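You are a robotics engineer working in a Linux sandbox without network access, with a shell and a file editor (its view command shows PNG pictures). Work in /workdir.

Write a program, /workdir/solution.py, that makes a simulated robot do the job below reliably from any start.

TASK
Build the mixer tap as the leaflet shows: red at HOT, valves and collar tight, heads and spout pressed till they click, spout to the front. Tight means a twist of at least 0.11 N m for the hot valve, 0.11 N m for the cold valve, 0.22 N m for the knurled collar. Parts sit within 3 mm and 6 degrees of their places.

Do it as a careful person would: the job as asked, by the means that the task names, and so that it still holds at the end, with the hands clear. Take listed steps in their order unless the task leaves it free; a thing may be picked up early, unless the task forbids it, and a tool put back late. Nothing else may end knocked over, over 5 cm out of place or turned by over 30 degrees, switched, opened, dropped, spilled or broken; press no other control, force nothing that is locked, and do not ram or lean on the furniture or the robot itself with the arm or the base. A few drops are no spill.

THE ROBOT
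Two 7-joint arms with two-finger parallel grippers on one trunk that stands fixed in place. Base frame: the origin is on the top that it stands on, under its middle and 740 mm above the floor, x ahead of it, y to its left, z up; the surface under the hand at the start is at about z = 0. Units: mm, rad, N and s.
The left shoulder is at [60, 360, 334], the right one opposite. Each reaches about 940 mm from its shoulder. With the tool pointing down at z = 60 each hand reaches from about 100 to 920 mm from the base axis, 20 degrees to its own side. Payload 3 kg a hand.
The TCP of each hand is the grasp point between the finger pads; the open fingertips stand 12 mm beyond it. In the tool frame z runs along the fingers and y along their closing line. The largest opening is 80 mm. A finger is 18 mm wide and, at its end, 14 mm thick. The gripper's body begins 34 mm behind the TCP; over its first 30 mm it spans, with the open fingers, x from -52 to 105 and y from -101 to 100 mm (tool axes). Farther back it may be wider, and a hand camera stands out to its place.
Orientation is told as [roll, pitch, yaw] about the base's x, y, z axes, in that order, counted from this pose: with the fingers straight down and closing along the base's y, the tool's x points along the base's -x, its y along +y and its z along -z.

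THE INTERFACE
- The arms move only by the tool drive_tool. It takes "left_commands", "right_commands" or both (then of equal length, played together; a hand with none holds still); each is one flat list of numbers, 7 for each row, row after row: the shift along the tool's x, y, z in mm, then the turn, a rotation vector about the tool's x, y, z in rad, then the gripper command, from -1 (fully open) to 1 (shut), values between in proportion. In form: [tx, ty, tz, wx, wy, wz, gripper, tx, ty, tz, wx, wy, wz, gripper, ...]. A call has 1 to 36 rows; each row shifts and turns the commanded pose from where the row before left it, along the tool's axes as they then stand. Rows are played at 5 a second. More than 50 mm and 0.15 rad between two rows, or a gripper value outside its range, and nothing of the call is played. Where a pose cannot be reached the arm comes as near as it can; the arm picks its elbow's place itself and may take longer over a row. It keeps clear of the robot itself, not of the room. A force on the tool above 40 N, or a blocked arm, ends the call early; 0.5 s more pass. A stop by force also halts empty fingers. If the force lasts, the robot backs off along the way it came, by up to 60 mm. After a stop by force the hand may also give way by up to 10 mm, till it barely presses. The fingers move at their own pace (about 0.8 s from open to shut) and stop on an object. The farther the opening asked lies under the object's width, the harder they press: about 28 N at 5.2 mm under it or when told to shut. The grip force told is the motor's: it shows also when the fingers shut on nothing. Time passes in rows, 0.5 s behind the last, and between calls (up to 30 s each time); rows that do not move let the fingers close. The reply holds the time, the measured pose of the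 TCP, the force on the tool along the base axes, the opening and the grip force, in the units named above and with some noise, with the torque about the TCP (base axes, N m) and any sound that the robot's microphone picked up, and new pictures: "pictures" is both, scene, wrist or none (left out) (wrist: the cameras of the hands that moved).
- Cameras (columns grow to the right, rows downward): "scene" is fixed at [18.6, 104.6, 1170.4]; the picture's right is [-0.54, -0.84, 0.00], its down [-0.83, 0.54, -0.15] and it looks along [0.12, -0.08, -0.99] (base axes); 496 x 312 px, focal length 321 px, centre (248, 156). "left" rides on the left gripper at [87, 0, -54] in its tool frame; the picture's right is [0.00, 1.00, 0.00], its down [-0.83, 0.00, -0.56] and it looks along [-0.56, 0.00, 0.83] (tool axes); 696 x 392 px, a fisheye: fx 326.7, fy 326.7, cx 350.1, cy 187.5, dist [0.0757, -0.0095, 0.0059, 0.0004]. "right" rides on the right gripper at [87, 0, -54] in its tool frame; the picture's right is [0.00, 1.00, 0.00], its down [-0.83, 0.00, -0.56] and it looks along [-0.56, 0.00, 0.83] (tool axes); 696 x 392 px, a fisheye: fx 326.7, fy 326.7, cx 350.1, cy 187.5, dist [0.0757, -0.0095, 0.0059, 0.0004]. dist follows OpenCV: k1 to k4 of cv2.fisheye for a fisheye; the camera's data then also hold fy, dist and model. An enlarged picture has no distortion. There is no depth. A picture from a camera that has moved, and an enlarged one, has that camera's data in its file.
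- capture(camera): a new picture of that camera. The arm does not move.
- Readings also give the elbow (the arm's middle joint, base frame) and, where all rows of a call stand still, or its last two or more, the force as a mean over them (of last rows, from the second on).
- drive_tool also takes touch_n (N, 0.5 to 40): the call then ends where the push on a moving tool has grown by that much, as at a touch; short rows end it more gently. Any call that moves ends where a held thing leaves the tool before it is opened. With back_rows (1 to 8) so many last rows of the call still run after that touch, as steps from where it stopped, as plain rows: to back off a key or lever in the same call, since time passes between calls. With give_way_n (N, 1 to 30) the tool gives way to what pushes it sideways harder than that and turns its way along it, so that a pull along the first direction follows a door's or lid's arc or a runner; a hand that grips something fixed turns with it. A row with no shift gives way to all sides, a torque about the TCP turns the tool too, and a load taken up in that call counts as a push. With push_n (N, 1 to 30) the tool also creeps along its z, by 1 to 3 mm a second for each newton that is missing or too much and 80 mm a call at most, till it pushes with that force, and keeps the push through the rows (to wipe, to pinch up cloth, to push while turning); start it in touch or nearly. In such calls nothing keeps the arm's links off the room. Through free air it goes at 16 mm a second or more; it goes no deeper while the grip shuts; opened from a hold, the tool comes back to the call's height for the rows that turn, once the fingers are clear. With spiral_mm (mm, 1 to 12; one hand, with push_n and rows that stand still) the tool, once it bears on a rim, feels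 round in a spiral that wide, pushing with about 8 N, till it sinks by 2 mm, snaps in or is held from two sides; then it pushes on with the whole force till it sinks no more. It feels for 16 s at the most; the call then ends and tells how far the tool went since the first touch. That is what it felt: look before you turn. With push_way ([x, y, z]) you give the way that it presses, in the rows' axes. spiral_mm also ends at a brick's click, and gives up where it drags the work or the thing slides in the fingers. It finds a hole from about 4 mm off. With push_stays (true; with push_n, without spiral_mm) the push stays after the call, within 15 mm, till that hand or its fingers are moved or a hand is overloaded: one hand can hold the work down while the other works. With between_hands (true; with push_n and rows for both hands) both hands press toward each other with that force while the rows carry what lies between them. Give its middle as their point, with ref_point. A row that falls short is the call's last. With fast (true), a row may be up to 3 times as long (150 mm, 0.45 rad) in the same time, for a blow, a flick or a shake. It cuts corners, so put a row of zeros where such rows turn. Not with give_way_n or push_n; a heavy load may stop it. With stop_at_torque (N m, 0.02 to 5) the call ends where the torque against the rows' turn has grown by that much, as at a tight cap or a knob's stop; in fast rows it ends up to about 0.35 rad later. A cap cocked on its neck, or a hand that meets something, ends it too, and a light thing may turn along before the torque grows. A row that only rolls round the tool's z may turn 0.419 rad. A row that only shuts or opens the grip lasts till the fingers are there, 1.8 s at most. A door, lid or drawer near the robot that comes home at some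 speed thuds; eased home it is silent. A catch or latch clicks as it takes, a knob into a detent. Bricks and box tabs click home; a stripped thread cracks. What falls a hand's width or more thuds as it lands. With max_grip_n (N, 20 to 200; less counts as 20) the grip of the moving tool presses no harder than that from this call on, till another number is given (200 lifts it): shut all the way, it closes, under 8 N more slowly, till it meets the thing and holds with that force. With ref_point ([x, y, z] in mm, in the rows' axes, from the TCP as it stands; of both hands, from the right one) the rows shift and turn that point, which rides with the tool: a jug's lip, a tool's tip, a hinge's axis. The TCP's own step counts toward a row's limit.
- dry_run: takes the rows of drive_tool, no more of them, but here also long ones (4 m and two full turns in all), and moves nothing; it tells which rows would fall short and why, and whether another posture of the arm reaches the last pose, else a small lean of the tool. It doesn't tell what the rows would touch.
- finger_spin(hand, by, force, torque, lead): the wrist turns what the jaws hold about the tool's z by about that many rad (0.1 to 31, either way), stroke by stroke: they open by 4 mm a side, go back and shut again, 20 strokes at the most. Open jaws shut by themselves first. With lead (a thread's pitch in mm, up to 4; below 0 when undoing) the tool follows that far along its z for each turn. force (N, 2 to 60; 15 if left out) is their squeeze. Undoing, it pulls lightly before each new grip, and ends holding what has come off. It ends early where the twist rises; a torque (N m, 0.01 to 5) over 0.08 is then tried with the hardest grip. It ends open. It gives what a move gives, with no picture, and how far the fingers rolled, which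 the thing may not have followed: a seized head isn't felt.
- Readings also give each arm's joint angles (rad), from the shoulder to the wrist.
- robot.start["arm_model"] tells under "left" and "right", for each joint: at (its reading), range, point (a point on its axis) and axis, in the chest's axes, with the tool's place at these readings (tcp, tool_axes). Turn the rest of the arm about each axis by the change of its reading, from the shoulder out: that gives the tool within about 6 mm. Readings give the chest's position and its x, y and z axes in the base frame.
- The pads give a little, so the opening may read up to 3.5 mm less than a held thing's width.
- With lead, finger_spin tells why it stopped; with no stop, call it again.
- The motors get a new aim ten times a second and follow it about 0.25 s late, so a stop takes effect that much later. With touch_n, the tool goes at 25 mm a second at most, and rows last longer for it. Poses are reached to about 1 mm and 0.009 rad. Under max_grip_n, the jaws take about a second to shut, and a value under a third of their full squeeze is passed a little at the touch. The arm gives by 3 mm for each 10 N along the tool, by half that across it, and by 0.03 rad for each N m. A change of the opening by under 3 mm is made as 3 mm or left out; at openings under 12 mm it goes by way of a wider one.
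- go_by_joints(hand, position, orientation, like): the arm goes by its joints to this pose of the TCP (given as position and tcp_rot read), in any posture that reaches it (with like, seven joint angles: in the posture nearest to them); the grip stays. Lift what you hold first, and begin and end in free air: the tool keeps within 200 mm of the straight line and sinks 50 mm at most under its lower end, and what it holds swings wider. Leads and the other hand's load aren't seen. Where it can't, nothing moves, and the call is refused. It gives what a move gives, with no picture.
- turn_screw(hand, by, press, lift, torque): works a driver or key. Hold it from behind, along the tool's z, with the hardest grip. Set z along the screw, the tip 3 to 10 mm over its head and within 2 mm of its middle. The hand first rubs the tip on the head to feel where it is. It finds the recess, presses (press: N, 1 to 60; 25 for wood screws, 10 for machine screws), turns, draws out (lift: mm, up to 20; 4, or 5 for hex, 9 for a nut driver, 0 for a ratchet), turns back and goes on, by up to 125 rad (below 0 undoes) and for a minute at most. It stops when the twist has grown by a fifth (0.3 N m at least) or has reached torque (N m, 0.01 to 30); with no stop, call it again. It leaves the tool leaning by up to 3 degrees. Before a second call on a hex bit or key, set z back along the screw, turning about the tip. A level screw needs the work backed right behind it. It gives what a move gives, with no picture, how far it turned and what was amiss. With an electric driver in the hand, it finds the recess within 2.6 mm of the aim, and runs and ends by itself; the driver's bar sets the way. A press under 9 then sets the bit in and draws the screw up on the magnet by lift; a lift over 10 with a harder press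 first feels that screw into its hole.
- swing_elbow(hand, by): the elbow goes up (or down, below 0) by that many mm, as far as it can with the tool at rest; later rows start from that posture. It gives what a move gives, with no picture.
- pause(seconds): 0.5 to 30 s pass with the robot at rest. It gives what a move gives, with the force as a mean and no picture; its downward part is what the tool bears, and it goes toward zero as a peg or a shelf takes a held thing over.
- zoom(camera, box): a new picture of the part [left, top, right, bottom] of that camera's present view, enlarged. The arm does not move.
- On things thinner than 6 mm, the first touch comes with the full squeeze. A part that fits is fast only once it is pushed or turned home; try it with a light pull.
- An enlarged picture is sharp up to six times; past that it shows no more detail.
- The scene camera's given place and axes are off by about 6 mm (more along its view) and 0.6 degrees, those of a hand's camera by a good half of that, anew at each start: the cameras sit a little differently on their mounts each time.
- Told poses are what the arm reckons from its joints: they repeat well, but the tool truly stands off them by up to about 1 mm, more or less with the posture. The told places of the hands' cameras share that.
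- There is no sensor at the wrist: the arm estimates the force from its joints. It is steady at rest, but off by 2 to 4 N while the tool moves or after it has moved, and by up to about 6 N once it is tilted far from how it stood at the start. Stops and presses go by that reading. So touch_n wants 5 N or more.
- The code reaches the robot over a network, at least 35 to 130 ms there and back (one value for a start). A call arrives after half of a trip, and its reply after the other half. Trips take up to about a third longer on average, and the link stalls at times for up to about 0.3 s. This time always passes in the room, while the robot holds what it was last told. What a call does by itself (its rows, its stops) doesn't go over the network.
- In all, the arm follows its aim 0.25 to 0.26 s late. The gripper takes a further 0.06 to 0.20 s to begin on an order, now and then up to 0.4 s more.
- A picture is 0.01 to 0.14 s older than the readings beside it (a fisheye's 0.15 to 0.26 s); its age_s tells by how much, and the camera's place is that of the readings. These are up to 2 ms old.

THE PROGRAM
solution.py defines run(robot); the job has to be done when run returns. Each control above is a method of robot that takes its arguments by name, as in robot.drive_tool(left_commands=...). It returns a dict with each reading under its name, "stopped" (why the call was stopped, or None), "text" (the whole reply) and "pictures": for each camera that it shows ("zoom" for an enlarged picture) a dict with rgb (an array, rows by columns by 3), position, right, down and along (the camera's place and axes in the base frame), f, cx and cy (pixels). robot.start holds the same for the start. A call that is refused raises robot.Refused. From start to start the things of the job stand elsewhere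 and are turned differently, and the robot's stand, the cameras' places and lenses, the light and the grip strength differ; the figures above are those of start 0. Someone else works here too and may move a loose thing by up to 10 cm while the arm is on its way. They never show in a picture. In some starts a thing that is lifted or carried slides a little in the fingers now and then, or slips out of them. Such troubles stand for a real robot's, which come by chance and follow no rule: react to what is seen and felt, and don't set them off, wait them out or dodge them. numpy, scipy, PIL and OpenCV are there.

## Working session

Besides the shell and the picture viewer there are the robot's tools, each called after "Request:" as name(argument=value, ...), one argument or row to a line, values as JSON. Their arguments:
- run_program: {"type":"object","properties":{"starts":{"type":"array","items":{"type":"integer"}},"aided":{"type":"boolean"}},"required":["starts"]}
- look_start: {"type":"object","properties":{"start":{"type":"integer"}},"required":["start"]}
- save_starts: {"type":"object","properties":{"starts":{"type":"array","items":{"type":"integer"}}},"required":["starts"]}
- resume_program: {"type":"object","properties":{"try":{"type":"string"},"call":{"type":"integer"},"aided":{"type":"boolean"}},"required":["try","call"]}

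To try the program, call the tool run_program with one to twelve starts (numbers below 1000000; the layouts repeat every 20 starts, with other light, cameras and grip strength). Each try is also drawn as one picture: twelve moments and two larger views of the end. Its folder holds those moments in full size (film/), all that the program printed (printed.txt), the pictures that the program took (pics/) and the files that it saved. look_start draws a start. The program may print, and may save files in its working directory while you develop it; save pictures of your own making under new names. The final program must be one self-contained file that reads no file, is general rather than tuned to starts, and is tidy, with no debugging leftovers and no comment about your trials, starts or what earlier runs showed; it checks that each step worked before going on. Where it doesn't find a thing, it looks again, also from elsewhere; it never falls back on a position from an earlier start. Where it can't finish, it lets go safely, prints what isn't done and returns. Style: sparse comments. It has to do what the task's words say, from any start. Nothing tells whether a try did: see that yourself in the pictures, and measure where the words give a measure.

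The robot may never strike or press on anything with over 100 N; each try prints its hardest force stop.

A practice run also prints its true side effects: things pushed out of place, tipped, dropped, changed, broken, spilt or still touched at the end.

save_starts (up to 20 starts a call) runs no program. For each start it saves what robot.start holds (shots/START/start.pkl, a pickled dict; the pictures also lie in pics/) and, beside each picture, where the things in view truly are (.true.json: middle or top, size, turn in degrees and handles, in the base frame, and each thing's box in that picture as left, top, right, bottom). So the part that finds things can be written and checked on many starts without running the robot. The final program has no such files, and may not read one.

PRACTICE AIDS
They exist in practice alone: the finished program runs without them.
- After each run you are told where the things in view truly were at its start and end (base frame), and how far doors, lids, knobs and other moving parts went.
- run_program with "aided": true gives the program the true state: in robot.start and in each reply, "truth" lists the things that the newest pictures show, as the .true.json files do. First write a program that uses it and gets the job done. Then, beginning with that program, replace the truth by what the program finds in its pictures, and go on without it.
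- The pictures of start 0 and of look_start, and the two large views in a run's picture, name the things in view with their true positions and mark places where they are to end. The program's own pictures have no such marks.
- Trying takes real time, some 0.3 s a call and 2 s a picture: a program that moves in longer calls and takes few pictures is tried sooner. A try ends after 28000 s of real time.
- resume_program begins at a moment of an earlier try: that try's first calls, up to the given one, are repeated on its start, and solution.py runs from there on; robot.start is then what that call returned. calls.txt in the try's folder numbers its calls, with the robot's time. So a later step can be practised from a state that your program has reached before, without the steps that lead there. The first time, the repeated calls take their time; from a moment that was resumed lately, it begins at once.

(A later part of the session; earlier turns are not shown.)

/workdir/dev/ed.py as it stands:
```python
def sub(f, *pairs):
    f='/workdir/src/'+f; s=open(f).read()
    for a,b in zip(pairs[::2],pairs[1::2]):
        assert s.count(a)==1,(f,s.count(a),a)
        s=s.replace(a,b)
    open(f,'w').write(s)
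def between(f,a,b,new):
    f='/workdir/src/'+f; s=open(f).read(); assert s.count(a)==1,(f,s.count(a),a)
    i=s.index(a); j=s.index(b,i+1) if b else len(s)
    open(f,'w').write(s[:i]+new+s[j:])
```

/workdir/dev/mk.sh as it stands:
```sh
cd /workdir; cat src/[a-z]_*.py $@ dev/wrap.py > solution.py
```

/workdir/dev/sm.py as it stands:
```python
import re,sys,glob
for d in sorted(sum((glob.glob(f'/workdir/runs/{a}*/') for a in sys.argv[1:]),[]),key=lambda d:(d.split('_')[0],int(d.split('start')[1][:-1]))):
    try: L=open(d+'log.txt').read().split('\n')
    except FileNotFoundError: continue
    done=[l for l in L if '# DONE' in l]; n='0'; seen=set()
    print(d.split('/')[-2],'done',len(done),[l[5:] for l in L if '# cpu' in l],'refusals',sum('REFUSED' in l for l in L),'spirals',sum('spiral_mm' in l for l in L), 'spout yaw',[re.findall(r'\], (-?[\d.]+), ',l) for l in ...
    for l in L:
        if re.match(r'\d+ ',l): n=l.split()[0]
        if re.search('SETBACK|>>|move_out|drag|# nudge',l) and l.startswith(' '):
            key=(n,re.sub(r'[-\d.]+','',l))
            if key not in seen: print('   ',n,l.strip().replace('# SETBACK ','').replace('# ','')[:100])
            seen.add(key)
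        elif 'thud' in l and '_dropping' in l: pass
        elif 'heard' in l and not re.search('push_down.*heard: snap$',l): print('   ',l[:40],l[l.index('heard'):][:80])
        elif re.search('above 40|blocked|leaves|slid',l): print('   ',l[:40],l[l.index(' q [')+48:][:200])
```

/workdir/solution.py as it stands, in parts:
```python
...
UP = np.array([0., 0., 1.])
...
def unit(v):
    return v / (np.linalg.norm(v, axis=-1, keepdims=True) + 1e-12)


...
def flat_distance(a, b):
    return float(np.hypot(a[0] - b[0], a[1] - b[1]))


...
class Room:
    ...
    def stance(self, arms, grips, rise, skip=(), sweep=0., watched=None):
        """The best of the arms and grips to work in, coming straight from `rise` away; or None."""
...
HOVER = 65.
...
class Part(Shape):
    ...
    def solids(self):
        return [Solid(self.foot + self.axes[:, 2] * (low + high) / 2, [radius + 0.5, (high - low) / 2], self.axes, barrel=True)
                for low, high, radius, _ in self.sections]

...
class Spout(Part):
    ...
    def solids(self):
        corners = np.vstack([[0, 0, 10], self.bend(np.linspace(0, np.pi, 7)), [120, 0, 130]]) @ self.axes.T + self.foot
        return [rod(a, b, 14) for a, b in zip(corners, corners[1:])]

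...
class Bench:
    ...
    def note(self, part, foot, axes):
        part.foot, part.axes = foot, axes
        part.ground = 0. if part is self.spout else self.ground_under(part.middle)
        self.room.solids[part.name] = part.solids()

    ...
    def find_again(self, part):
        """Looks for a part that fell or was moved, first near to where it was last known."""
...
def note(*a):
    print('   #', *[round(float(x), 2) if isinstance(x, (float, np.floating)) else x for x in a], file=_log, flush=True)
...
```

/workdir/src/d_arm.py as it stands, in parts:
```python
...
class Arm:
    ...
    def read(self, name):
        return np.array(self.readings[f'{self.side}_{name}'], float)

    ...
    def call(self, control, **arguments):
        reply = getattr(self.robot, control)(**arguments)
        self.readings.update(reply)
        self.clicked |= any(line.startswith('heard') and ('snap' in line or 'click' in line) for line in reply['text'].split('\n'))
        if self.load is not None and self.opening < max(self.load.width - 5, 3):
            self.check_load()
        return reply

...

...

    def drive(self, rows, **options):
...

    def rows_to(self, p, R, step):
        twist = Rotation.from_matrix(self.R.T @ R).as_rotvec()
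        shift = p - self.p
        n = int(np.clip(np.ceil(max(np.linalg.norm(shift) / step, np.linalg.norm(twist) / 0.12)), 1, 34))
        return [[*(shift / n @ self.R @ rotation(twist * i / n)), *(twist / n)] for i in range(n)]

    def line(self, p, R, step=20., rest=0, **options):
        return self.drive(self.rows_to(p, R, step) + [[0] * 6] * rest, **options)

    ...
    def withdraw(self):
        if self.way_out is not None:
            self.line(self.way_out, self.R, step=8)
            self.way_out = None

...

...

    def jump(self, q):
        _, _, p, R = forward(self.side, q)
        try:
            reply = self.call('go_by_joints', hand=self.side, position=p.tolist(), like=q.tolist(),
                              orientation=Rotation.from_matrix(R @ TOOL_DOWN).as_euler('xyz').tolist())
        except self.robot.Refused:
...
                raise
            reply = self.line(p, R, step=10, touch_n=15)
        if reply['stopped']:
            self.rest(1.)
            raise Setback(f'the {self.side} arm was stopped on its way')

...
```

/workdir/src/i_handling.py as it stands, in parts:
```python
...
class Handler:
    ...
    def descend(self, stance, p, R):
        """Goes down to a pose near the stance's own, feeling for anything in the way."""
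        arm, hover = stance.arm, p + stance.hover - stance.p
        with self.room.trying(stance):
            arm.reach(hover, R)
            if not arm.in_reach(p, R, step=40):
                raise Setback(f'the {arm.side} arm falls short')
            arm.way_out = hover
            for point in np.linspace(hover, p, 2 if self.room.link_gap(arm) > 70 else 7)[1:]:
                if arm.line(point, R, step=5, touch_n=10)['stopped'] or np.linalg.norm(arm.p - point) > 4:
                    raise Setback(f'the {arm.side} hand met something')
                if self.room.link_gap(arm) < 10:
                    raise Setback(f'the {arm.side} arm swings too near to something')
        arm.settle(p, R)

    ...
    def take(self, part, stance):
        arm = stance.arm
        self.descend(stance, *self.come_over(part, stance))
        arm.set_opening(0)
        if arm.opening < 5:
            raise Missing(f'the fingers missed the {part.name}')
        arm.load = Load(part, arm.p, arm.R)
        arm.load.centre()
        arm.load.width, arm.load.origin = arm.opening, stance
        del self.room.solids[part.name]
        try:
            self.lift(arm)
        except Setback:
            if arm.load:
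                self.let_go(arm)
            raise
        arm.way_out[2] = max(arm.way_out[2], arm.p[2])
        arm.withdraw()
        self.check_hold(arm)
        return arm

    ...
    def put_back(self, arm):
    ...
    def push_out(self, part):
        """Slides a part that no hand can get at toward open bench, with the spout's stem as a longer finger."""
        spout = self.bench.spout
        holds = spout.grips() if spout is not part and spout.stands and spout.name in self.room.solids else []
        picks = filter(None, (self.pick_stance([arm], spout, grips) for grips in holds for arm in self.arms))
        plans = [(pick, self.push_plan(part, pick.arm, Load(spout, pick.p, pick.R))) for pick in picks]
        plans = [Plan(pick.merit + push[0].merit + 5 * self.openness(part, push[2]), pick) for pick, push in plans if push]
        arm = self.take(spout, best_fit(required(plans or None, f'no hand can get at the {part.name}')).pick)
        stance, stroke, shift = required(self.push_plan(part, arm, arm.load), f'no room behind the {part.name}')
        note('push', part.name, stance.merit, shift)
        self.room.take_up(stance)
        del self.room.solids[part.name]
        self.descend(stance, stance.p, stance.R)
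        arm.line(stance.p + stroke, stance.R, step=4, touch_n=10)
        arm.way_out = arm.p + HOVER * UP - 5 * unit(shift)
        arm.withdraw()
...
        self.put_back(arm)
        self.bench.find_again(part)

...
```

```bash
cd /workdir/dev && python - <<'EOF'
from ed import *
sub('d_arm.py',
'''    def drive(self, rows, **options):
        grip = float(np.clip(1 - self.asked_opening / 40, -1, 1))
        commands = [float(v) for row in rows for v in (*row, grip)]
        return self.call('drive_tool', **{self.side + '_commands': commands}, **options)
''','''    def commands(self, rows):
        grip = np.clip(1 - self.asked_opening / 40, -1, 1)
        return {self.side + '_commands': [float(v) for row in rows for v in (*row, grip)]}

    def drive(self, rows, **options):
        return self.call('drive_tool', **self.commands(rows), **options)
''',
'''    def in_reach(self, points, R):
        steps = np.diff([self.p, *points], axis=0) @ R
        commands = [float(v) for step in steps for v in (*step, 0, 0, 0, np.clip(1 - self.asked_opening / 40, -1, 1))]
        return 'fall short' not in self.robot.dry_run(**{self.side + '_commands': commands})['text']
''','''    def in_reach(self, p, R, step):
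        return 'fall short' not in self.robot.dry_run(**self.commands(self.rows_to(p, R, step)))['text']
''',
'''            if abs(q - self.q).max() > 0.45:
''','''            if abs(q - self.q).max() > 0.45 or not self.in_reach(p, R, step=10):
''')
sub('i_handling.py',
'''arm.in_reach([(hover + p) / 2, p], R)''','''arm.in_reach(p, R, step=40)''',
'''        self.descend(stance, stance.p, stance.R)
        arm.line(stance.p + stroke, stance.R, step=4, touch_n=10)
        self.bench.note(part, part.foot + shift * flat_distance(arm.p, stance.p) / np.linalg.norm(stroke), part.axes)
        arm.way_out = arm.p + HOVER * UP - 5 * unit(shift)
        arm.withdraw()
        self.put_back(arm)
''','''        del self.room.solids[part.name]
        self.descend(stance, stance.p, stance.R)
        arm.line(stance.p + stroke, stance.R, step=4, touch_n=10)
        arm.way_out = arm.p + HOVER * UP - 5 * unit(shift)
        arm.withdraw()
        part.foot = part.foot + shift
        self.put_back(arm)
        self.bench.find_again(part)
''')
EOF
cd /workdir && grep -n "HOVER =" src/*.py; sh dev/mk.sh && python -c "import ast;ast.parse(open('solution.py').read())"
```

```text
src/f_parts.py:5:HOVER = 65.
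```

Request:
run_program(
  starts=[48,43,58,20,21,22,24,25],
  aided=true,
)

```text
start 48: the program ran to its end; ended at 536 s after 623 calls; force stops 0; side effects: none; picture: runs/043_start48/film.png
truly, at the start (base frame, mm): valve shroud middle [206.0, 161.0, 22.0], turned 167.0 degrees; spout bush middle [415.0, -68.0, 13.0], turned -124.0 degrees; hot valve middle [315.0, 118.0, 33.0], turned -90.0 degrees; hot tap head middle [358.0, -571.0, 16.0], turned -51.0 degrees; cold valve middle [306.0, -29.0, 11.0], turned 95.0 degrees; cold tap head middle [267.0, -551.0, 16.0], turned -105.0 degrees; knurled collar middle [185.0, -334.0, 10.0], turned -56.0 degrees; swan neck spout middle [317.0, -450.0, 115.0], turned -90.0 degrees; leaflet middle [609.0, -101.0, 133.0], turned -78.0 degrees
truly, at the end (base frame, mm): valve shroud middle [206.0, 161.0, 22.0], turned 167.0 degrees; valve shroud middle [60.0, -102.0, 22.0], turned 144.0 degrees; spout bush middle [415.0, -68.0, 13.0], turned -124.0 degrees; hot valve middle [317.0, 144.0, 27.0], turned -4.0 degrees; hot tap head middle [358.0, -571.0, 16.0], turned -51.0 degrees; cold valve middle [306.0, -29.0, 11.0], turned 95.0 degrees; cold tap head middle [267.0, -551.0, 16.0], turned -105.0 degrees; knurled collar middle [185.0, -334.0, 10.0], turned -56.0 degrees; swan neck spout middle [317.0, -450.0, 115.0], turned -90.0 degrees
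Stopped: the hot valve was not found. Not fitted: hot valve, cold valve, hot shroud, cold shroud, hot head, cold head, bush, collar, spout.

start 43: the program ran to its end; ended at 1289 s after 783 calls; force stops 0; side effects: none; picture: runs/043_start43/film.png
truly, at the start (base frame, mm): valve shroud middle [416.0, 249.0, 22.0], turned -103.0 degrees; valve shroud middle [420.0, 374.0, 22.0], turned 26.0 degrees; hot valve middle [315.0, 518.0, 33.0], turned -90.0 degrees; hot tap head middle [311.0, -173.0, 16.0], turned -98.0 degrees; cold valve middle [329.0, 398.0, 12.0], turned 39.0 degrees; cold tap head middle [195.0, -134.0, 16.0], turned 166.0 degrees; knurled collar middle [108.0, -18.0, 10.0], turned -129.0 degrees; swan neck spout middle [317.0, -50.0, 115.0], turned -90.0 degrees; leaflet middle [578.0, 194.0, 133.0], turned -94.0 degrees
truly, at the end (base frame, mm): valve shroud middle [275.0, 110.0, 104.0], turned -118.0 degrees; valve shroud middle [275.0, 290.0, 104.0], turned 103.0 degrees; spout bush middle [275.0, 200.0, 103.0], turned -160.0 degrees; hot valve middle [275.0, 290.0, 113.0], turned -105.0 degrees; hot tap head middle [275.0, 290.0, 143.0], turned -82.0 degrees; cold valve middle [275.0, 110.0, 113.0], turned -75.0 degrees; cold tap head middle [275.0, 110.0, 143.0], turned 166.0 degrees; knurled collar middle [275.0, 200.0, 109.0], turned -119.0 degrees; swan neck spout middle [216.0, 199.0, 195.0], turned -89.0 degrees

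start 58: the program ran to its end; ended at 1530 s after 966 calls; force stops 0; side effects: none; picture: runs/043_start58/film.png
truly, at the start (base frame, mm): valve shroud middle [200.0, -1.0, 22.0], turned -100.0 degrees; valve shroud middle [69.0, 141.0, 22.0], turned -74.0 degrees; spout bush middle [378.0, 151.0, 13.0], turned 1.0 degrees; hot valve middle [232.0, 161.0, 11.0], turned -95.0 degrees; hot tap head middle [326.0, -527.0, 16.0], turned -71.0 degrees; cold valve middle [315.0, 63.0, 33.0], turned -90.0 degrees; cold tap head middle [249.0, -539.0, 16.0], turned -105.0 degrees; knurled collar middle [200.0, -450.0, 10.0], turned -61.0 degrees; swan neck spout middle [317.0, -450.0, 115.0], turned -90.0 degrees; leaflet middle [570.0, -207.0, 133.0], turned -104.0 degrees
truly, at the end (base frame, mm): valve shroud middle [274.0, -111.0, 104.0], turned -121.0 degrees; valve shroud middle [276.0, -290.0, 104.0], turned -27.0 degrees; spout bush middle [275.0, -200.0, 102.0], turned -14.0 degrees; hot valve middle [275.0, -110.0, 113.0], turned -61.0 degrees; hot tap head middle [275.0, -110.0, 143.0], turned 35.0 degrees; cold valve middle [275.0, -290.0, 113.0], turned 165.0 degrees; cold tap head middle [276.0, -290.0, 143.0], turned -33.0 degrees; knurled collar middle [275.0, -200.0, 109.0], turned 56.0 degrees; swan neck spout middle [216.0, -200.0, 195.0], turned -90.0 degrees

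start 20: the program ran to its end; ended at 1313 s after 876 calls; force stops 0; side effects: none; picture: runs/043_start20/film.png
truly, at the start (base frame, mm): valve shroud middle [186.0, 77.0, 22.0], turned -69.0 degrees; valve shroud middle [210.0, 495.0, 22.0], turned -96.0 degrees; spout bush middle [125.0, 192.0, 13.0], turned 69.0 degrees; hot valve middle [384.0, 489.0, 11.0], turned -19.0 degrees; hot tap head middle [366.0, -278.0, 16.0], turned 123.0 degrees; cold valve middle [315.0, 363.0, 33.0], turned -90.0 degrees; cold tap head middle [250.0, -230.0, 16.0], turned 176.0 degrees; knurled collar middle [193.0, 5.0, 10.0], turned -77.0 degrees; swan neck spout middle [317.0, -150.0, 115.0], turned -90.0 degrees; leaflet middle [578.0, 73.0, 133.0], turned -93.0 degrees
truly, at the end (base frame, mm): valve shroud middle [275.0, 190.0, 104.0], turned 138.0 degrees; valve shroud middle [274.0, 10.0, 104.0], turned 172.0 degrees; spout bush middle [275.0, 100.0, 102.0], turned 46.0 degrees; hot tap head middle [275.0, 190.0, 143.0], turned 109.0 degrees; cold tap head middle [275.0, 10.0, 143.0], turned 146.0 degrees; knurled collar middle [275.0, 100.0, 109.0], turned 52.0 degrees; swan neck spout middle [216.0, 100.0, 195.0], turned -90.0 degrees

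start 21: the program ran to its end; ended at 1334 s after 856 calls; force stops 0; side effects: none; picture: runs/043_start21/film.png
truly, at the start (base frame, mm): valve shroud middle [223.0, 540.0, 22.0], turned -171.0 degrees; valve shroud middle [175.0, 674.0, 22.0], turned 5.0 degrees; spout bush middle [394.0, 243.0, 13.0], turned -30.0 degrees; hot valve middle [299.0, 621.0, 11.0], turned 109.0 degrees; hot tap head middle [369.0, -164.0, 16.0], turned -91.0 degrees; cold valve middle [315.0, 463.0, 33.0], turned -90.0 degrees; cold tap head middle [143.0, -167.0, 16.0], turned 18.0 degrees; knurled collar middle [95.0, 51.0, 10.0], turned -73.0 degrees; swan neck spout middle [317.0, -50.0, 115.0], turned -90.0 degrees; leaflet middle [588.0, 275.0, 133.0], turned -93.0 degrees
truly, at the end (base frame, mm): valve shroud middle [274.0, 110.0, 104.0], turned -23.0 degrees; valve shroud middle [274.0, 291.0, 104.0], turned -19.0 degrees; spout bush middle [275.0, 200.0, 102.0], turned -60.0 degrees; hot valve middle [275.0, 290.0, 113.0], turned 165.0 degrees; hot tap head middle [275.0, 290.0, 143.0], turned -31.0 degrees; cold valve middle [275.0, 110.0, 113.0], turned -158.0 degrees; cold tap head middle [275.0, 110.0, 143.0], turned -117.0 degrees; knurled collar middle [275.0, 200.0, 109.0], turned -16.0 degrees; swan neck spout middle [216.0, 200.0, 195.0], turned -89.0 degrees

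start 22: the program ran to its end; ended at 1243 s after 799 calls; force stops 0; side effects: none; picture: runs/043_start22/film.png
truly, at the start (base frame, mm): valve shroud middle [112.0, 108.0, 22.0], turned 117.0 degrees; valve shroud middle [384.0, 203.0, 22.0], turned -145.0 degrees; spout bush middle [148.0, 224.0, 13.0], turned -162.0 degrees; hot valve middle [442.0, 341.0, 11.0], turned 73.0 degrees; hot tap head middle [400.0, -371.0, 16.0], turned -119.0 degrees; cold valve middle [315.0, 263.0, 33.0], turned -90.0 degrees; cold tap head middle [289.0, -351.0, 16.0], turned -76.0 degrees; knurled collar middle [131.0, -226.0, 10.0], turned -77.0 degrees; swan neck spout middle [317.0, -250.0, 115.0], turned -90.0 degrees; leaflet middle [594.0, 8.0, 133.0], turned -71.0 degrees
truly, at the end (base frame, mm): valve shroud middle [276.0, -89.0, 104.0], turned 87.0 degrees; valve shroud middle [275.0, 91.0, 104.0], turned -115.0 degrees; spout bush middle [275.0, 1.0, 103.0], turned -117.0 degrees; hot valve middle [275.0, 90.0, 113.0], turned -127.0 degrees; hot tap head middle [275.0, 90.0, 143.0], turned -164.0 degrees; cold valve middle [275.0, -90.0, 113.0], turned 136.0 degrees; cold tap head middle [275.0, -90.0, 143.0], turned 30.0 degrees; knurled collar middle [275.0, 0.0, 109.0], turned 135.0 degrees; swan neck spout middle [216.0, 0.0, 195.0], turned -90.0 degrees

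start 24: the program ran to its end; ended at 1146 s after 699 calls; force stops 0; side effects: none; picture: runs/043_start24/film.png
truly, at the start (base frame, mm): valve shroud middle [95.0, 95.0, 22.0], turned 105.0 degrees; valve shroud middle [366.0, 206.0, 22.0], turned -32.0 degrees; spout bush middle [92.0, 179.0, 13.0], turned -63.0 degrees; hot valve middle [333.0, 481.0, 11.0], turned 149.0 degrees; hot tap head middle [296.0, -206.0, 16.0], turned -81.0 degrees; cold valve middle [315.0, 363.0, 33.0], turned -90.0 degrees; cold tap head middle [121.0, -114.0, 16.0], turned 153.0 degrees; knurled collar middle [137.0, -42.0, 10.0], turned -76.0 degrees; swan neck spout middle [317.0, -150.0, 115.0], turned -90.0 degrees; leaflet middle [608.0, 133.0, 133.0], turned -91.0 degrees
truly, at the end (base frame, mm): valve shroud middle [275.0, 11.0, 104.0], turned 87.0 degrees; valve shroud middle [276.0, 191.0, 104.0], turned -51.0 degrees; spout bush middle [275.0, 100.0, 103.0], turned -85.0 degrees; hot valve middle [275.0, 190.0, 113.0], turned -113.0 degrees; hot tap head middle [275.0, 190.0, 143.0], turned -96.0 degrees; cold valve middle [275.0, 10.0, 113.0], turned -113.0 degrees; cold tap head middle [275.0, 10.0, 143.0], turned 138.0 degrees; knurled collar middle [275.0, 100.0, 109.0], turned -158.0 degrees; swan neck spout middle [216.0, 99.0, 195.0], turned -89.0 degrees

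start 25: the program ran to its end; ended at 1375 s after 812 calls; force stops 0; side effects: none; picture: runs/043_start25/film.png
truly, at the start (base frame, mm): valve shroud middle [68.0, 150.0, 22.0], turned -161.0 degrees; valve shroud middle [412.0, 377.0, 22.0], turned -7.0 degrees; spout bush middle [490.0, 432.0, 13.0], turned -74.0 degrees; hot valve middle [254.0, 569.0, 11.0], turned -175.0 degrees; hot tap head middle [381.0, -260.0, 16.0], turned -114.0 degrees; cold valve middle [315.0, 363.0, 33.0], turned -90.0 degrees; cold tap head middle [268.0, -224.0, 16.0], turned -55.0 degrees; knurled collar middle [125.0, -97.0, 10.0], turned -106.0 degrees; swan neck spout middle [317.0, -150.0, 115.0], turned -90.0 degrees; leaflet middle [544.0, 96.0, 133.0], turned -85.0 degrees
truly, at the end (base frame, mm): valve shroud middle [275.0, 10.0, 104.0], turned -175.0 degrees; valve shroud middle [275.0, 191.0, 104.0], turned 19.0 degrees; spout bush middle [275.0, 100.0, 103.0], turned -103.0 degrees; hot tap head middle [275.0, 190.0, 143.0], turned -130.0 degrees; cold tap head middle [275.0, 10.0, 143.0], turned -41.0 degrees; knurled collar middle [275.0, 100.0, 109.0], turned 9.0 degrees; swan neck spout middle [216.0, 100.0, 195.0], turned -90.0 degrees
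```

```bash
cd /workdir && python dev/sm.py 043 | cut -c1-400; grep -n "=====\|SETBACK\|thud" runs/043_start48/log.txt | cut -c1-250 | head
```

```text
043_start20 done 9 ['cpu 146.54'] refusals 4 spirals 1 spout yaw [['-90.0']]
    608 move_out collar -3.21
    641 the collar is not where it was
043_start21 done 9 ['cpu 95.21'] refusals 0 spirals 1 spout yaw [['-89.0']]
    261 the hot valve is not where it was
    282 jump<travel<take_up go_by l  400.9 [ heard: thud stopped (left hand): the held thing left the tool; the commanded pos
    282 the hot valve slipped out of the fingers
    447 the hot shroud slipped out of the fingers
    493 move_out hot shroud -0.29
043_start22 done 9 ['cpu 94.53'] refusals 0 spirals 2 spout yaw [['-90.0']]
    271 move_out hot valve -0.16
    623 the collar slipped out of the fingers
043_start24 done 9 ['cpu 78.9'] refusals 0 spirals 1 spout yaw [['-89.0']]
043_start25 done 9 ['cpu 100.56'] refusals 0 spirals 3 spout yaw [['-90.0']]
    462 the hot head slipped out of the fingers
    776 the spout does not point to the front
043_start43 done 9 ['cpu 86.48'] refusals 4 spirals 0 spout yaw [['-89.0']]
    250 move_out cold valve -2.49
    604 the right arm swings too near to something
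043_start48 done 0 ['cpu 74.59'] refusals 0 spirals 0 spout yaw []
    136 the hot valve slipped out of the fingers
    622 >> Stopped: the hot valve was not found. Not fitted: hot valve, cold valve, hot shroud, cold shroud,
043_start58 done 9 ['cpu 120.82'] refusals 15 spirals 2 spout yaw [['-90.0']]
    441 the left arm falls short
    451 the cold shroud is not where it was
    475 the left arm falls short
    485 the left arm falls short
    571 the fingers missed the cold head
    621 move_out cold head -2.83
    729 move_out collar -1.53
82:   # ===== hot valve -0.82
94:   # SETBACK the hot valve slipped out of the fingers
```

```bash
cd /workdir && sed -n '82,96p' runs/043_start48/log.txt | cut -c1-260; grep -n "# seen" runs/043_start48/log.txt | cut -c1-200 | head -12; cat dev/show.py
```

```text
   # ===== hot valve -0.82
126 set_opening<come_over<take drive l  113.4 [261.9, -237.0, 165.2] [0.0, 0.452, 1.836] F [1.7, 0.7, -1.4] Tz 0.04 w 38.3 q [ 1.14  0.37  0.1   2.23 -0.02  0.09 -3.21]
127 jump<travel<take_up go_by l  115.2 [295.9, -170.3, 170.6] [0.187, 0.33, 2.475] F [1.8, -1.3, -0.6] Tz -0.14 w 38.3 q [ 1.08  0.25  0.07  2.37  0.01  0.15 -2.7 ]
128 jump<travel<take_up go_by l  118.8 [315.6, 116.4, 101.2] [0.002, -0.002, -1.44] F [1.7, -0.8, -1.3] Tz -0.09 w 38.3 q [ 0.87 -0.02 -0.11  2.87 -0.01  0.29 -0.67]
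130 close_up<view_of<look_closely zoom l 
   # look hot valve 0.9 [315.55 117.46   4.  ] [0.39 1.41 0.  ] [1. 0. 0.] [0. 0. 1.]
131 line<reach<descend drive l  120.7 [315.7, 117.3, 101.1] [0.002, -0.002, -1.442] F [1.7, -0.6, -0.9] Tz -0.11 w 38.3 q [ 0.87 -0.02 -0.11  2.88 -0.01  0.29 -0.67]
132 in_reach<descend<take dry_r l  every row is in reach
133 line<descend<take drive l {'left_commands': 14, 'touch_n': 10} 124.1 [315.2, 117.6, 36.3] [0.0, 0.0, -1.433] F [1.3, 0.9, 1.6] Tz -0.01 w 38.3 q [ 0.82  0.24 -0.03  2.83  0.1   0.07 -0.75]
134 set_opening<take<fetch drive l  125.5 [315.3, 117.6, 36.3] [-0.007, 0.004, -1.433] F [1.1, -0.2, -0.6] Tz -0.04 w 20.8 q [ 0.81  0.24 -0.02  2.83  0.11  0.08 -0.75]
135 line<reach<lift drive l {'left_commands': 5, 'touch_n': 20} 127.0 [314.7, 117.7, 54.6] [-0.008, 0.004, -1.433] F [0.3, 0.0, -1.9] Tz -0.22 w 20.8 q [ 0.83  0.17 -0.05  2.84  0.08  0.14 -0.74]
136 line<withdraw<take drive l  128.2 [315.5, 117.4, 84.5] [-0.007, 0.003, -1.435] F [1.0, -0.7, -1.8] Tz -0.04 w 0.0 q [ 0.84  0.04 -0.08  2.86  0.03  0.24 -0.7 ] stopped in row 4 (left hand): the held thing left the tool; the commanded pose is now the measur
   # SETBACK the hot valve slipped out of the fingers
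138 set_opening<back_off drive l  130.9 [315.4, 117.5, 84.5] [-0.007, 0.004, -1.433] F [0.8, 0.6, -0.9] Tz -0.11 w 13.9 q [ 0.84  0.04 -0.08  2.86  0.03  0.24 -0.7 ]
139 line<withdraw<back_off drive l  132.1 [315.1, 117.3, 101.0] [-0.007, 0.004, -1.433] F [1.3, 0.4, -2.0] Tz -0.13 w 13.9 q [ 0.84 -0.02 -0.08  2.87  0.    0.3  -0.68]
from lib import *
name,a,b=sys.argv[1],int(sys.argv[2]),int(sys.argv[3])
vs=[v for v in run_views(name) if a<=v.call<=b]
mont([tag(v) for v in vs],'/workdir/tmp/a.png',int(sys.argv[4]) if len(sys.argv)>4 else 5,int(sys.argv[5]) if len(sys.argv)>5 else 330)
```

```bash
cd /workdir && python dev/show.py 043_start48 125 150
```

```text
(no output)
```

View /workdir/tmp/a.png

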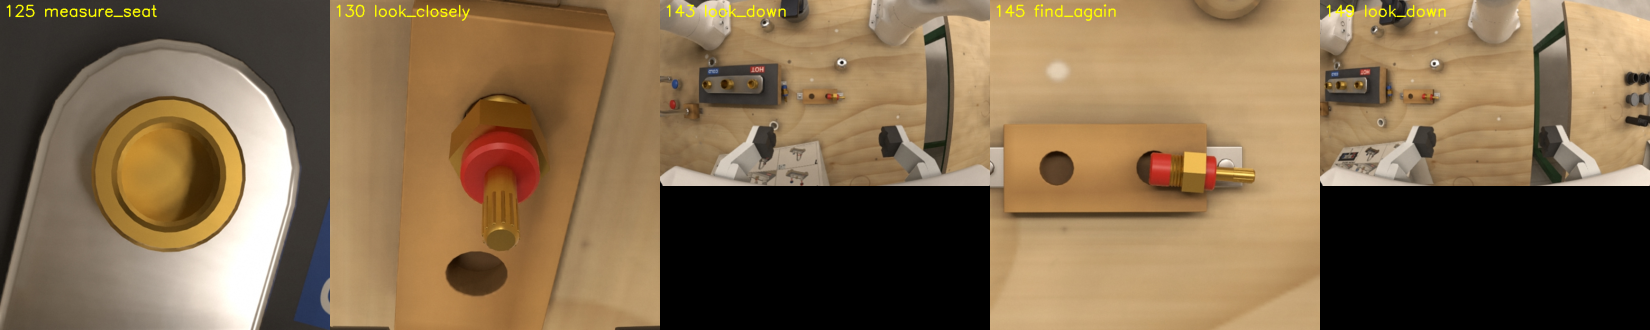

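```bash
cd /workdir && sed -n '1,330p' src/f_parts.py
```

```text
# ---------------------------------------------------------------- the parts

HOVER = 65.
FINGERTIP = 12.
PLAIN, COLOURED, BRASS = (0, 0), (1, 0), (0, 1)
BODY, FACE, CAP = (0, 1), (0, 2), (1, 1)
DARK, FAINT, LIGHT = 1, 0, -1
ROUND = np.arange(48) * np.pi / 24
NEAR = np.linspace(-1.3, 1.3, 20)
FAR = NEAR + np.pi
SPOUT_PLAY = np.array([5, 5, 5, 0.05, 0.05, 0.05])


def best_fit(fits):
    return max(fits, key=lambda fit: fit[0])


def upright(z=0.):
    return lambda x: (at_height(x, z), np.eye(3))


def grips_at(spot, yaw, tilt, opening, penalty=0., lean=0., aside=0., ground=0.):
    """Holds with the fingertips just clear of the ground; a positive tilt raises the camera's side."""
    yaw, tilt, opening, penalty, lean, aside = np.broadcast_arrays(np.atleast_1d(yaw), tilt, opening, penalty, lean, aside)
    R = turn(2, yaw) @ TOOL_DOWN @ turn(0, lean) @ turn(1, tilt)
    p = spot + aside[:, None] * R[..., 0]
    lowest = ground + 2 + 9 * abs(R[:, 2, 0]) + (opening / 2 + 14) * abs(R[:, 2, 1]) + 12 * abs(R[:, 2, 2])
    return Grips(p + R[..., 2] * (np.maximum(lowest - p[:, 2], 0) / R[:, 2, 2])[:, None], R, opening, penalty)


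def between(dice, low, high):
    """Turns rows of numbers from 0 to 1 into one array of values for each range."""
    return (low + dice[:, :len(low)] * np.subtract(high, low)).T


def round_marks(eye, rings, sides=()):
    """Edge points, tangents and kinds of a turned thing, as seen from a point in its own axes.

    A ring is (height, radius, kind, arc); its kind tells how the inside looks. A side is (low, high, radius).
    """
    z, radius, kind, angle = np.hstack([np.broadcast_arrays(*ring) for ring in rings] + [
        np.broadcast_arrays(np.linspace(low, high, 10), r, LIGHT, way * np.arccos(min(r / np.hypot(*eye[:2]), 1)))
        for low, high, r in sides for way in (1, -1)])
    angle = angle + np.arctan2(eye[1], eye[0])
    tangents = heading(angle + np.where(kind == LIGHT, -1, 1) * np.pi / 2)
    tangents[len(z) - 20 * len(sides):] = UP
    return radius[:, None] * heading(angle) + np.outer(z, UP), tangents, kind


class Shape:
    """Something round that is known by its edges."""
    least_contrast, least_score = 0.15, 0.33
    rings = sides = ()

    def __init__(self, *rings):
        self.rings = rings

    def marks(self, eye):
        return round_marks(eye, self.rings, self.sides)

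    def image(self, view):
        return view.shades()

    def trace(self, view, pose, guess, spread, search, sure=(DARK,)):
        """Fits the edges of the thing at pose(x) to a picture; gives a score (0 to 1), its foot and its axes.

        Edges of the kinds in `sure` have to show the right way round; the others count either way.
        """
        foot, axes = pose(guess)
        marks = self.marks((view.position - foot) @ axes)
        used = marks[2] != FAINT if LIGHT in sure else view.shows(view.project(foot + marks[0] @ axes.T))
        if np.count_nonzero(marks[2][used] != FAINT) < 15:
            return 0., foot, axes
        points, tangents, kinds = (m[used] for m in marks)
        image, either_way, px = self.image(view), ~np.isin(kinds, sure), view.scale(foot + axes @ points.mean(0))

        def outline(x):
            foot, axes = pose(x)
            return view.edge(foot + points @ axes.T, tangents @ axes.T)

        x, share = find_outline(image, outline, guess, np.array(spread, float), px, search, either_way)
        uv, normals = outline(x)
        contrast = np.median(rise(image, uv, max(0.8 * px, 1.5) * normals, either_way)[kinds != FAINT])
        return share * np.clip(contrast / (self.least_contrast if sure else Shape.least_contrast), 0, 1) ** 3, *pose(x)

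    def ranked(self, view, feet, axes):
        """The order of many poses near the first one, by how well the outline lies along the picture's edges."""
        points, tangents, _ = self.marks((view.position - feet[0]) @ axes[0])
        px, first = view.scale(feet[0] + axes[0] @ points.mean(0)), view.project(feet[0] + points @ axes[0].T)
        edges = blur(edge_directions(blur(self.image(view), 0.1 * px), 0.012), 1.1 * px)
        weights = 1 / (np.linalg.norm(first[:, None] - first, axis=-1) < 4 * px).sum(1)
        misfits = []
        for batch in np.array_split(np.arange(len(feet)), 20):
            turns = axes[batch].swapaxes(1, 2)
            uv, normals = view.edge(feet[batch, None] + points @ turns, tangents @ turns)
            misfits.extend(-(sample(edges, uv) @ [1, -1j] * (normals @ [1, 1j]) ** 2 * view.shows(uv)).real @ weights)
        return np.argsort(misfits)


class Seat(Shape):
    """A brass seat on the tap's plate, seen from straight above."""

    def __init__(self, top, radius):
        super().__init__((top, radius, LIGHT, ROUND))
        self.top = top

    def image(self, view):
        return np.minimum(view.tint('brass'), 0.6)


class Part(Shape):
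    """A part of the tap. Its foot meets the tap at the height `entry`, is let go at `rest` and ends at `home`."""
    sections = pieces = ()
    width = grip_height = entry = rest = home = twist = target = on_side = None
    clicks = False
    lift, leeway = 18, 7
    play, guesses = np.array([2, 0.5, 2, 0.15, 0.01, 0.01]), 5000

    def __init__(self, name, seat, colour=None):
        self.name, self.seat, self.colour = name, seat, colour
        self.foot, self.axes, self.ground = None, np.eye(3), 0.
        self.height = self.sections[-1][1]

    kind = property(lambda self: (type(self), self.colour))
    middle = property(lambda self: self.foot + self.axes[:, 2] * self.height / 2)
    bearing = property(lambda self: np.arctan2(self.axes[1, 2], self.axes[0, 2]))
    stands = property(lambda self: self.axes[2, 2] > 0.8)
    lies = property(lambda self: abs(self.axes[2, 2]) <= 0.8)
    toppled = property(lambda self: self.on_side is not None and not self.stands)

    def solids(self):
        return [Solid(self.foot + self.axes[:, 2] * (low + high) / 2, [radius + 0.5, (high - low) / 2], self.axes, barrel=True)
                for low, high, radius, _ in self.sections]

    def balls(self):
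        return np.array([[0, 0, (low + high) / 2, np.hypot(radius, (high - low) / 2)] for low, high, radius, _ in self.sections])

    def foot_at(self, spot, axes):
        """Where its foot is when it touches down with its middle over a spot."""
        rise = np.mean(axes[..., 2, 2])
        depth = max(radius * np.sqrt(abs(1 - rise ** 2)) - (z - self.height / 2) * rise for *ends, radius, _ in self.sections for z in ends)
        return spot + depth * UP - axes[..., 2] * self.height / 2

    def rest_axes(self, axes):
        """The way of resting on the bench that is nearest to these axes."""
        if abs(axes[2, 2]) > 0.8:
            return turn(1, 0 if axes[2, 2] > 0 else np.pi)
        return turn(2, np.arctan2(axes[1, 2], axes[0, 2])) @ turn(1, np.pi / 2)

    def settled(self, foot, axes):
        rest = self.rest_axes(axes)
        return self.foot_at(at_height(foot + axes[:, 2] * self.height / 2, 0), rest), rest

    def grip_spot(self):
        if self.toppled:
            return self.foot + self.axes[:, 2] * self.height * (0.7 if self.lies else 0.3)
        return self.foot + self.grip_height * UP

    def grips(self):
        """Groups of grips that hold the part alike, the best first. Those of a toppled part allow a quarter turn."""
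        if self.toppled:
            return [grips_at(self.grip_spot(), self.bearing + swing if self.lies else ROUND, tilt, self.width + 18, ground=self.ground)
                    for swing, tilt in ((0, 0.85), (np.pi, -0.5))]
        return [grips_at(self.grip_spot(), ROUND, tilt, self.width + 14, 2 * abs(tilt), ground=self.ground) for tilt in (0, 0.3, -0.3, 0.6)]

    def approach(self, R):
        """Where the open hand comes from."""
        return HOVER * unit(UP - R[..., 2])

    def side_holds(self):
        """Penalty, place along it, turn of the hand and opening of each way to take it when it lies."""
        return [(0, self.height / 2, 0, self.width + 12), (0.3, self.height / 2, np.pi / 2, self.height + 12)]

    def awkward_grips(self, dice):
        """All sorts of holds, good enough to move the part to a better spot."""
        if not self.lies:
            yaw, tilt, lean, rise = between(dice, [0, -0.7, -0.15, 0], [2 * np.pi, 0.9, 0.15, self.leeway])
            spots = self.grip_spot() + np.outer(rise - self.width / 2 * abs(lean), UP)
            return grips_at(spots, yaw, tilt, self.width + 9 + 20 * abs(lean), abs(tilt) + 5 * abs(lean) + rise / 8, lean, ground=self.ground)
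        holds = np.array(self.side_holds())
        choice, tilt, skew, aside, rise = between(dice, [0, -0.6, -1, -6.5, 0], [len(holds) - 0.01, 0.8, 1, 6.5, 4])
        penalty, along, across, opening = holds[choice.astype(int)].T
        skew = np.where(across == 0, 0.4, 0.1) * skew
        yaw = self.bearing + across + skew + np.pi * (choice % 1 > 0.5)
        return grips_at(self.foot + np.outer(along, self.axes[:, 2]), yaw, tilt, opening + 15 * abs(skew),
                        penalty + abs(tilt) + 3 * abs(skew) + abs(aside) / 10 + rise / 8, aside=aside, ground=self.ground + rise)

    def rests(self, view, pixel):
        """The ways it may rest at a spot of a picture: (pose, guesses, spread) for each."""
        return [(upright(self.ground), [view.on_level(pixel, self.ground + self.height - 2)[:2]], [3, 3])]

    def identify(self, view, pixel):
        return best_fit(self.fit(view, *rest) for rest in self.rests(view, pixel))

    def fit(self, view, pose, guesses, spread):
        return self.trace(view, pose, guesses[0], spread, 7, sure=(DARK, LIGHT))

    def match(self, view, point):
        """Compares its outline near a point, standing on either end or lying any way round, with the picture's edges."""
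        px, search = 2.5, 24
        patch = Patch(view, point, 36 + search, px)
        coloured = np.clip(4 * patch.cut(view.tint(self.colour or 'blue')) - 0.9, 0, 1)
        seen = np.dstack([edge_directions(patch.cut(view.shades()), 0.012), coloured])
        fits = []
        for tilt, z, bearing in [(end, self.height / 2, 0) for end in (0, np.pi)] + [(*self.on_side, a) for a in ROUND]:
            axes, middle = turn(2, bearing) @ turn(1, tilt), view.on_level(view.project(point), self.ground + z)
            drawing = Patch(view, middle, 36, px).drawn(middle - axes[:, 2] * self.height / 2, axes, self.pieces)
            edges, area = edge_directions(drawing, 1.), np.count_nonzero(drawing[..., 1])
            colours = (2 * drawing[..., 0] - (drawing[..., 1] > 0)) / area
            pattern = np.dstack([edges / np.linalg.norm(edges, axis=2).sum(), 0.5 * colours])
            _, score, _, shift = cv2.minMaxLoc(cv2.matchTemplate(seen, np.float32(pattern), cv2.TM_CCORR))
            middle = view.on_level(view.project(point) + (np.array(shift) - search * px) / patch.zoom, self.ground + z)
            fits.append((score - 0.5 * drawing[..., 0].sum() / area, middle - axes[:, 2] * self.height / 2, axes))
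        return best_fit(fits)

    def locate(self, view, point):
        """Like identify, for a part that may have toppled."""
        if self.on_side is None:
            return self.identify(view, view.project(point))
        score, foot, axes = self.match(view, point)
        if axes[2, 2] > 0.8:
            return self.identify(view, view.project(foot + (self.height - 2) * UP))
        return score, foot, axes

    def shifted(self, x):
        swing = turn(2, x[2] * self.lies)
        return self.middle + at_height(x, 0) + swing @ (self.foot - self.middle), swing @ self.axes

    def refit(self, view):
        return self.trace(view, self.shifted, np.zeros(3), [3, 3, 0.1], 7)


class ColouredPart(Part):
    """A part that is found by comparing a drawing of its coloured sections with the picture."""
    least_score = 0.5

    def refit(self, view):
        return self.fit(view, self.shifted, [np.zeros(3)], [3, 3, 0.1])

    def shown(self, axes):
        return self.sections

    def fit(self, view, pose, guesses, spread):
        foot, axes = pose(np.mean(guesses, 0))
        patch = Patch(view, foot + axes[:, 2] * self.height / 2, 40, 3)
        pieces = [(paint, (low, radius), (high, radius)) for low, high, radius, paint in self.shown(axes)]
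        tints = patch.cut(np.dstack([view.tint(self.colour), view.tint('brass')]))
        pale = np.clip(np.percentile(tints[..., 0], 98.5) - 0.35, 0.12, 0.42)
        seen = np.clip(4 * (tints - np.float32([pale, 0.62])) + 0.5, 0, 1)
        weights = np.float32([1, 0.3 * any(s[3] == BRASS for s in self.sections)])

        def misses(x, sigma):
            difference = (patch.drawn(*pose(x), pieces) - seen) * weights
            return blur(cv2.resize(difference, (80, 80), interpolation=cv2.INTER_AREA), sigma).ravel()

        def refined(guess):
            x = np.array(guess, float)
            for sigma in (3.5, 3.5, 2, 2, 1, 1, 0.6, 0.6, 0.6):
                steps = np.diag(spread) * 0.1 * max(sigma, 1)
                slopes = np.stack([misses(x + d, sigma) - misses(x - d, sigma) for d in steps], 1) / (0.2 * max(sigma, 1))
                x -= spread * np.linalg.solve(slopes.T @ slopes + np.eye(len(x)), slopes.T @ misses(x, sigma) + (x - guess) / spread)
            return x

        starts = sorted(guesses, key=lambda x: np.linalg.norm(misses(x, 2)))[:3]
        best = min(map(refined, starts), key=lambda x: np.linalg.norm(misses(x, 0.6)))
        pair = patch.drawn(*pose(best), pieces)[..., 0], seen[..., 0]
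        return float(np.minimum(*pair).sum() / (np.maximum(*pair).sum() + 1)), *pose(best)


class Valve(ColouredPart):
    sections = ((0, 10.8, 8.8, COLOURED), (10.8, 18.5, 8.8, BRASS), (18.5, 29.8, 11.5, BRASS), (29.8, 35.5, 9.2, COLOURED),
                (35.5, 58, 4, BRASS))
    width, grip_height, leeway = 24, 32, 4
    entry, rest, home, twist = 102, 90, 84, 0.4
    target = Shape((100.6, 9.8, DARK, ROUND))

    def marks(self, eye):
        rings = [(0.2, 8.8, LIGHT, NEAR if eye[2] > 0 else FAR), (10.8, 8.9, LIGHT, NEAR)]
        rings += [(z, radius, LIGHT, FAR if eye[2] > z else NEAR) for z, radius in ((35.6, 9.2), (57.2, 3.9))]
        rings += [(29.8, 9.2, LIGHT, NEAR)] if eye[2] > 30 else []
        return round_marks(eye, rings, [(1, 8, 8.9), (30, 34, 9.2), (44, 57, 4)])

    def image(self, view):
        return np.dstack([view.tint(self.colour), view.tint('brass')])

    def shown(self, axes):
        return self.sections[2:] if axes[2, 2] > 0.8 else self.sections

    def grips(self):
        if self.stands:
            return super().grips()
        return [grips_at(self.foot + 26.5 * self.axes[:, 2], self.bearing, tilt, 38, 0.75 - tilt, ground=self.ground) for tilt in (0.75, 0.6)]

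    def side_holds(self):
        return [(0, 24, 0, 33), (0.2, 5, 0, 26), (0.3, 16, 0, 33), (0.3, 32, 0, 33), (0.5, 29, np.pi / 2, 67), (1.2, 49, 0, 18)]

    def lying(self, x):
        return at_height(x, self.ground + 11.3) - 20 * heading(x[2]), turn(2, x[2]) @ turn(1, np.pi / 2)

    def rests(self, view, pixel):
        spot = view.on_level(pixel, self.ground + 14)
        return [(upright(self.ground + 4), [view.on_level(pixel, self.ground + 40)[:2]], [3, 3]),
                (self.lying, [at_height(spot + along * heading(a), a) for a in ROUND[::2] for along in (-14, 0, 14)], [3, 3, 0.2])]


class Head(ColouredPart):
    sections = ((0, 21.5, 20.6, PLAIN), (21.5, 26.3, 20.6, COLOURED), (26.3, 29.5, 15, COLOURED), (29.5, 32, 7, COLOURED))
    pieces = ((BODY, (0, 17), (6, 20.8), (21.5, 20.8)), (CAP, (21.5, 20.6), (26.5, 20.6), (30.5, 15), (32, 7)),
              (FACE, (0, 17)), (BODY, (0, 5.3)))
    on_side = np.pi / 2, 21
    rings = ((21.6, 21, LIGHT, NEAR), (26.8, 20.6, FAINT, NEAR), (0, 17.5, FAINT, NEAR), (27.2, 20, LIGHT, FAR))
    width, grip_height = 42, 19
    entry, rest, home, clicks = 142, 126.3, 126.3, True


class Shroud(Part):
    sections = ((0, 5, 22.3, PLAIN), (5, 43, 20, PLAIN))
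    pieces = ((BODY, (0, 22.3), (3, 22.3), (6.5, 19.4)), (BODY, (6.5, 19.4), (33, 19), (40, 16), (43, 11)),
              (FACE, (0, 22.3)), (BODY, (0, 15.5)), (FACE, (43, 6.8)))
    on_side = np.pi / 2, 20
    rings = ((43.4, 6.82, DARK, ROUND), (0.5, 22.3, FAINT, NEAR))
    least_contrast = 0.6
    width, grip_height = 40, 38
    entry, rest, home = 142, 82, 82


class Bush(Part):
    sections = ((0, 22, 12.7, PLAIN), (22, 25, 15.65, PLAIN))
```

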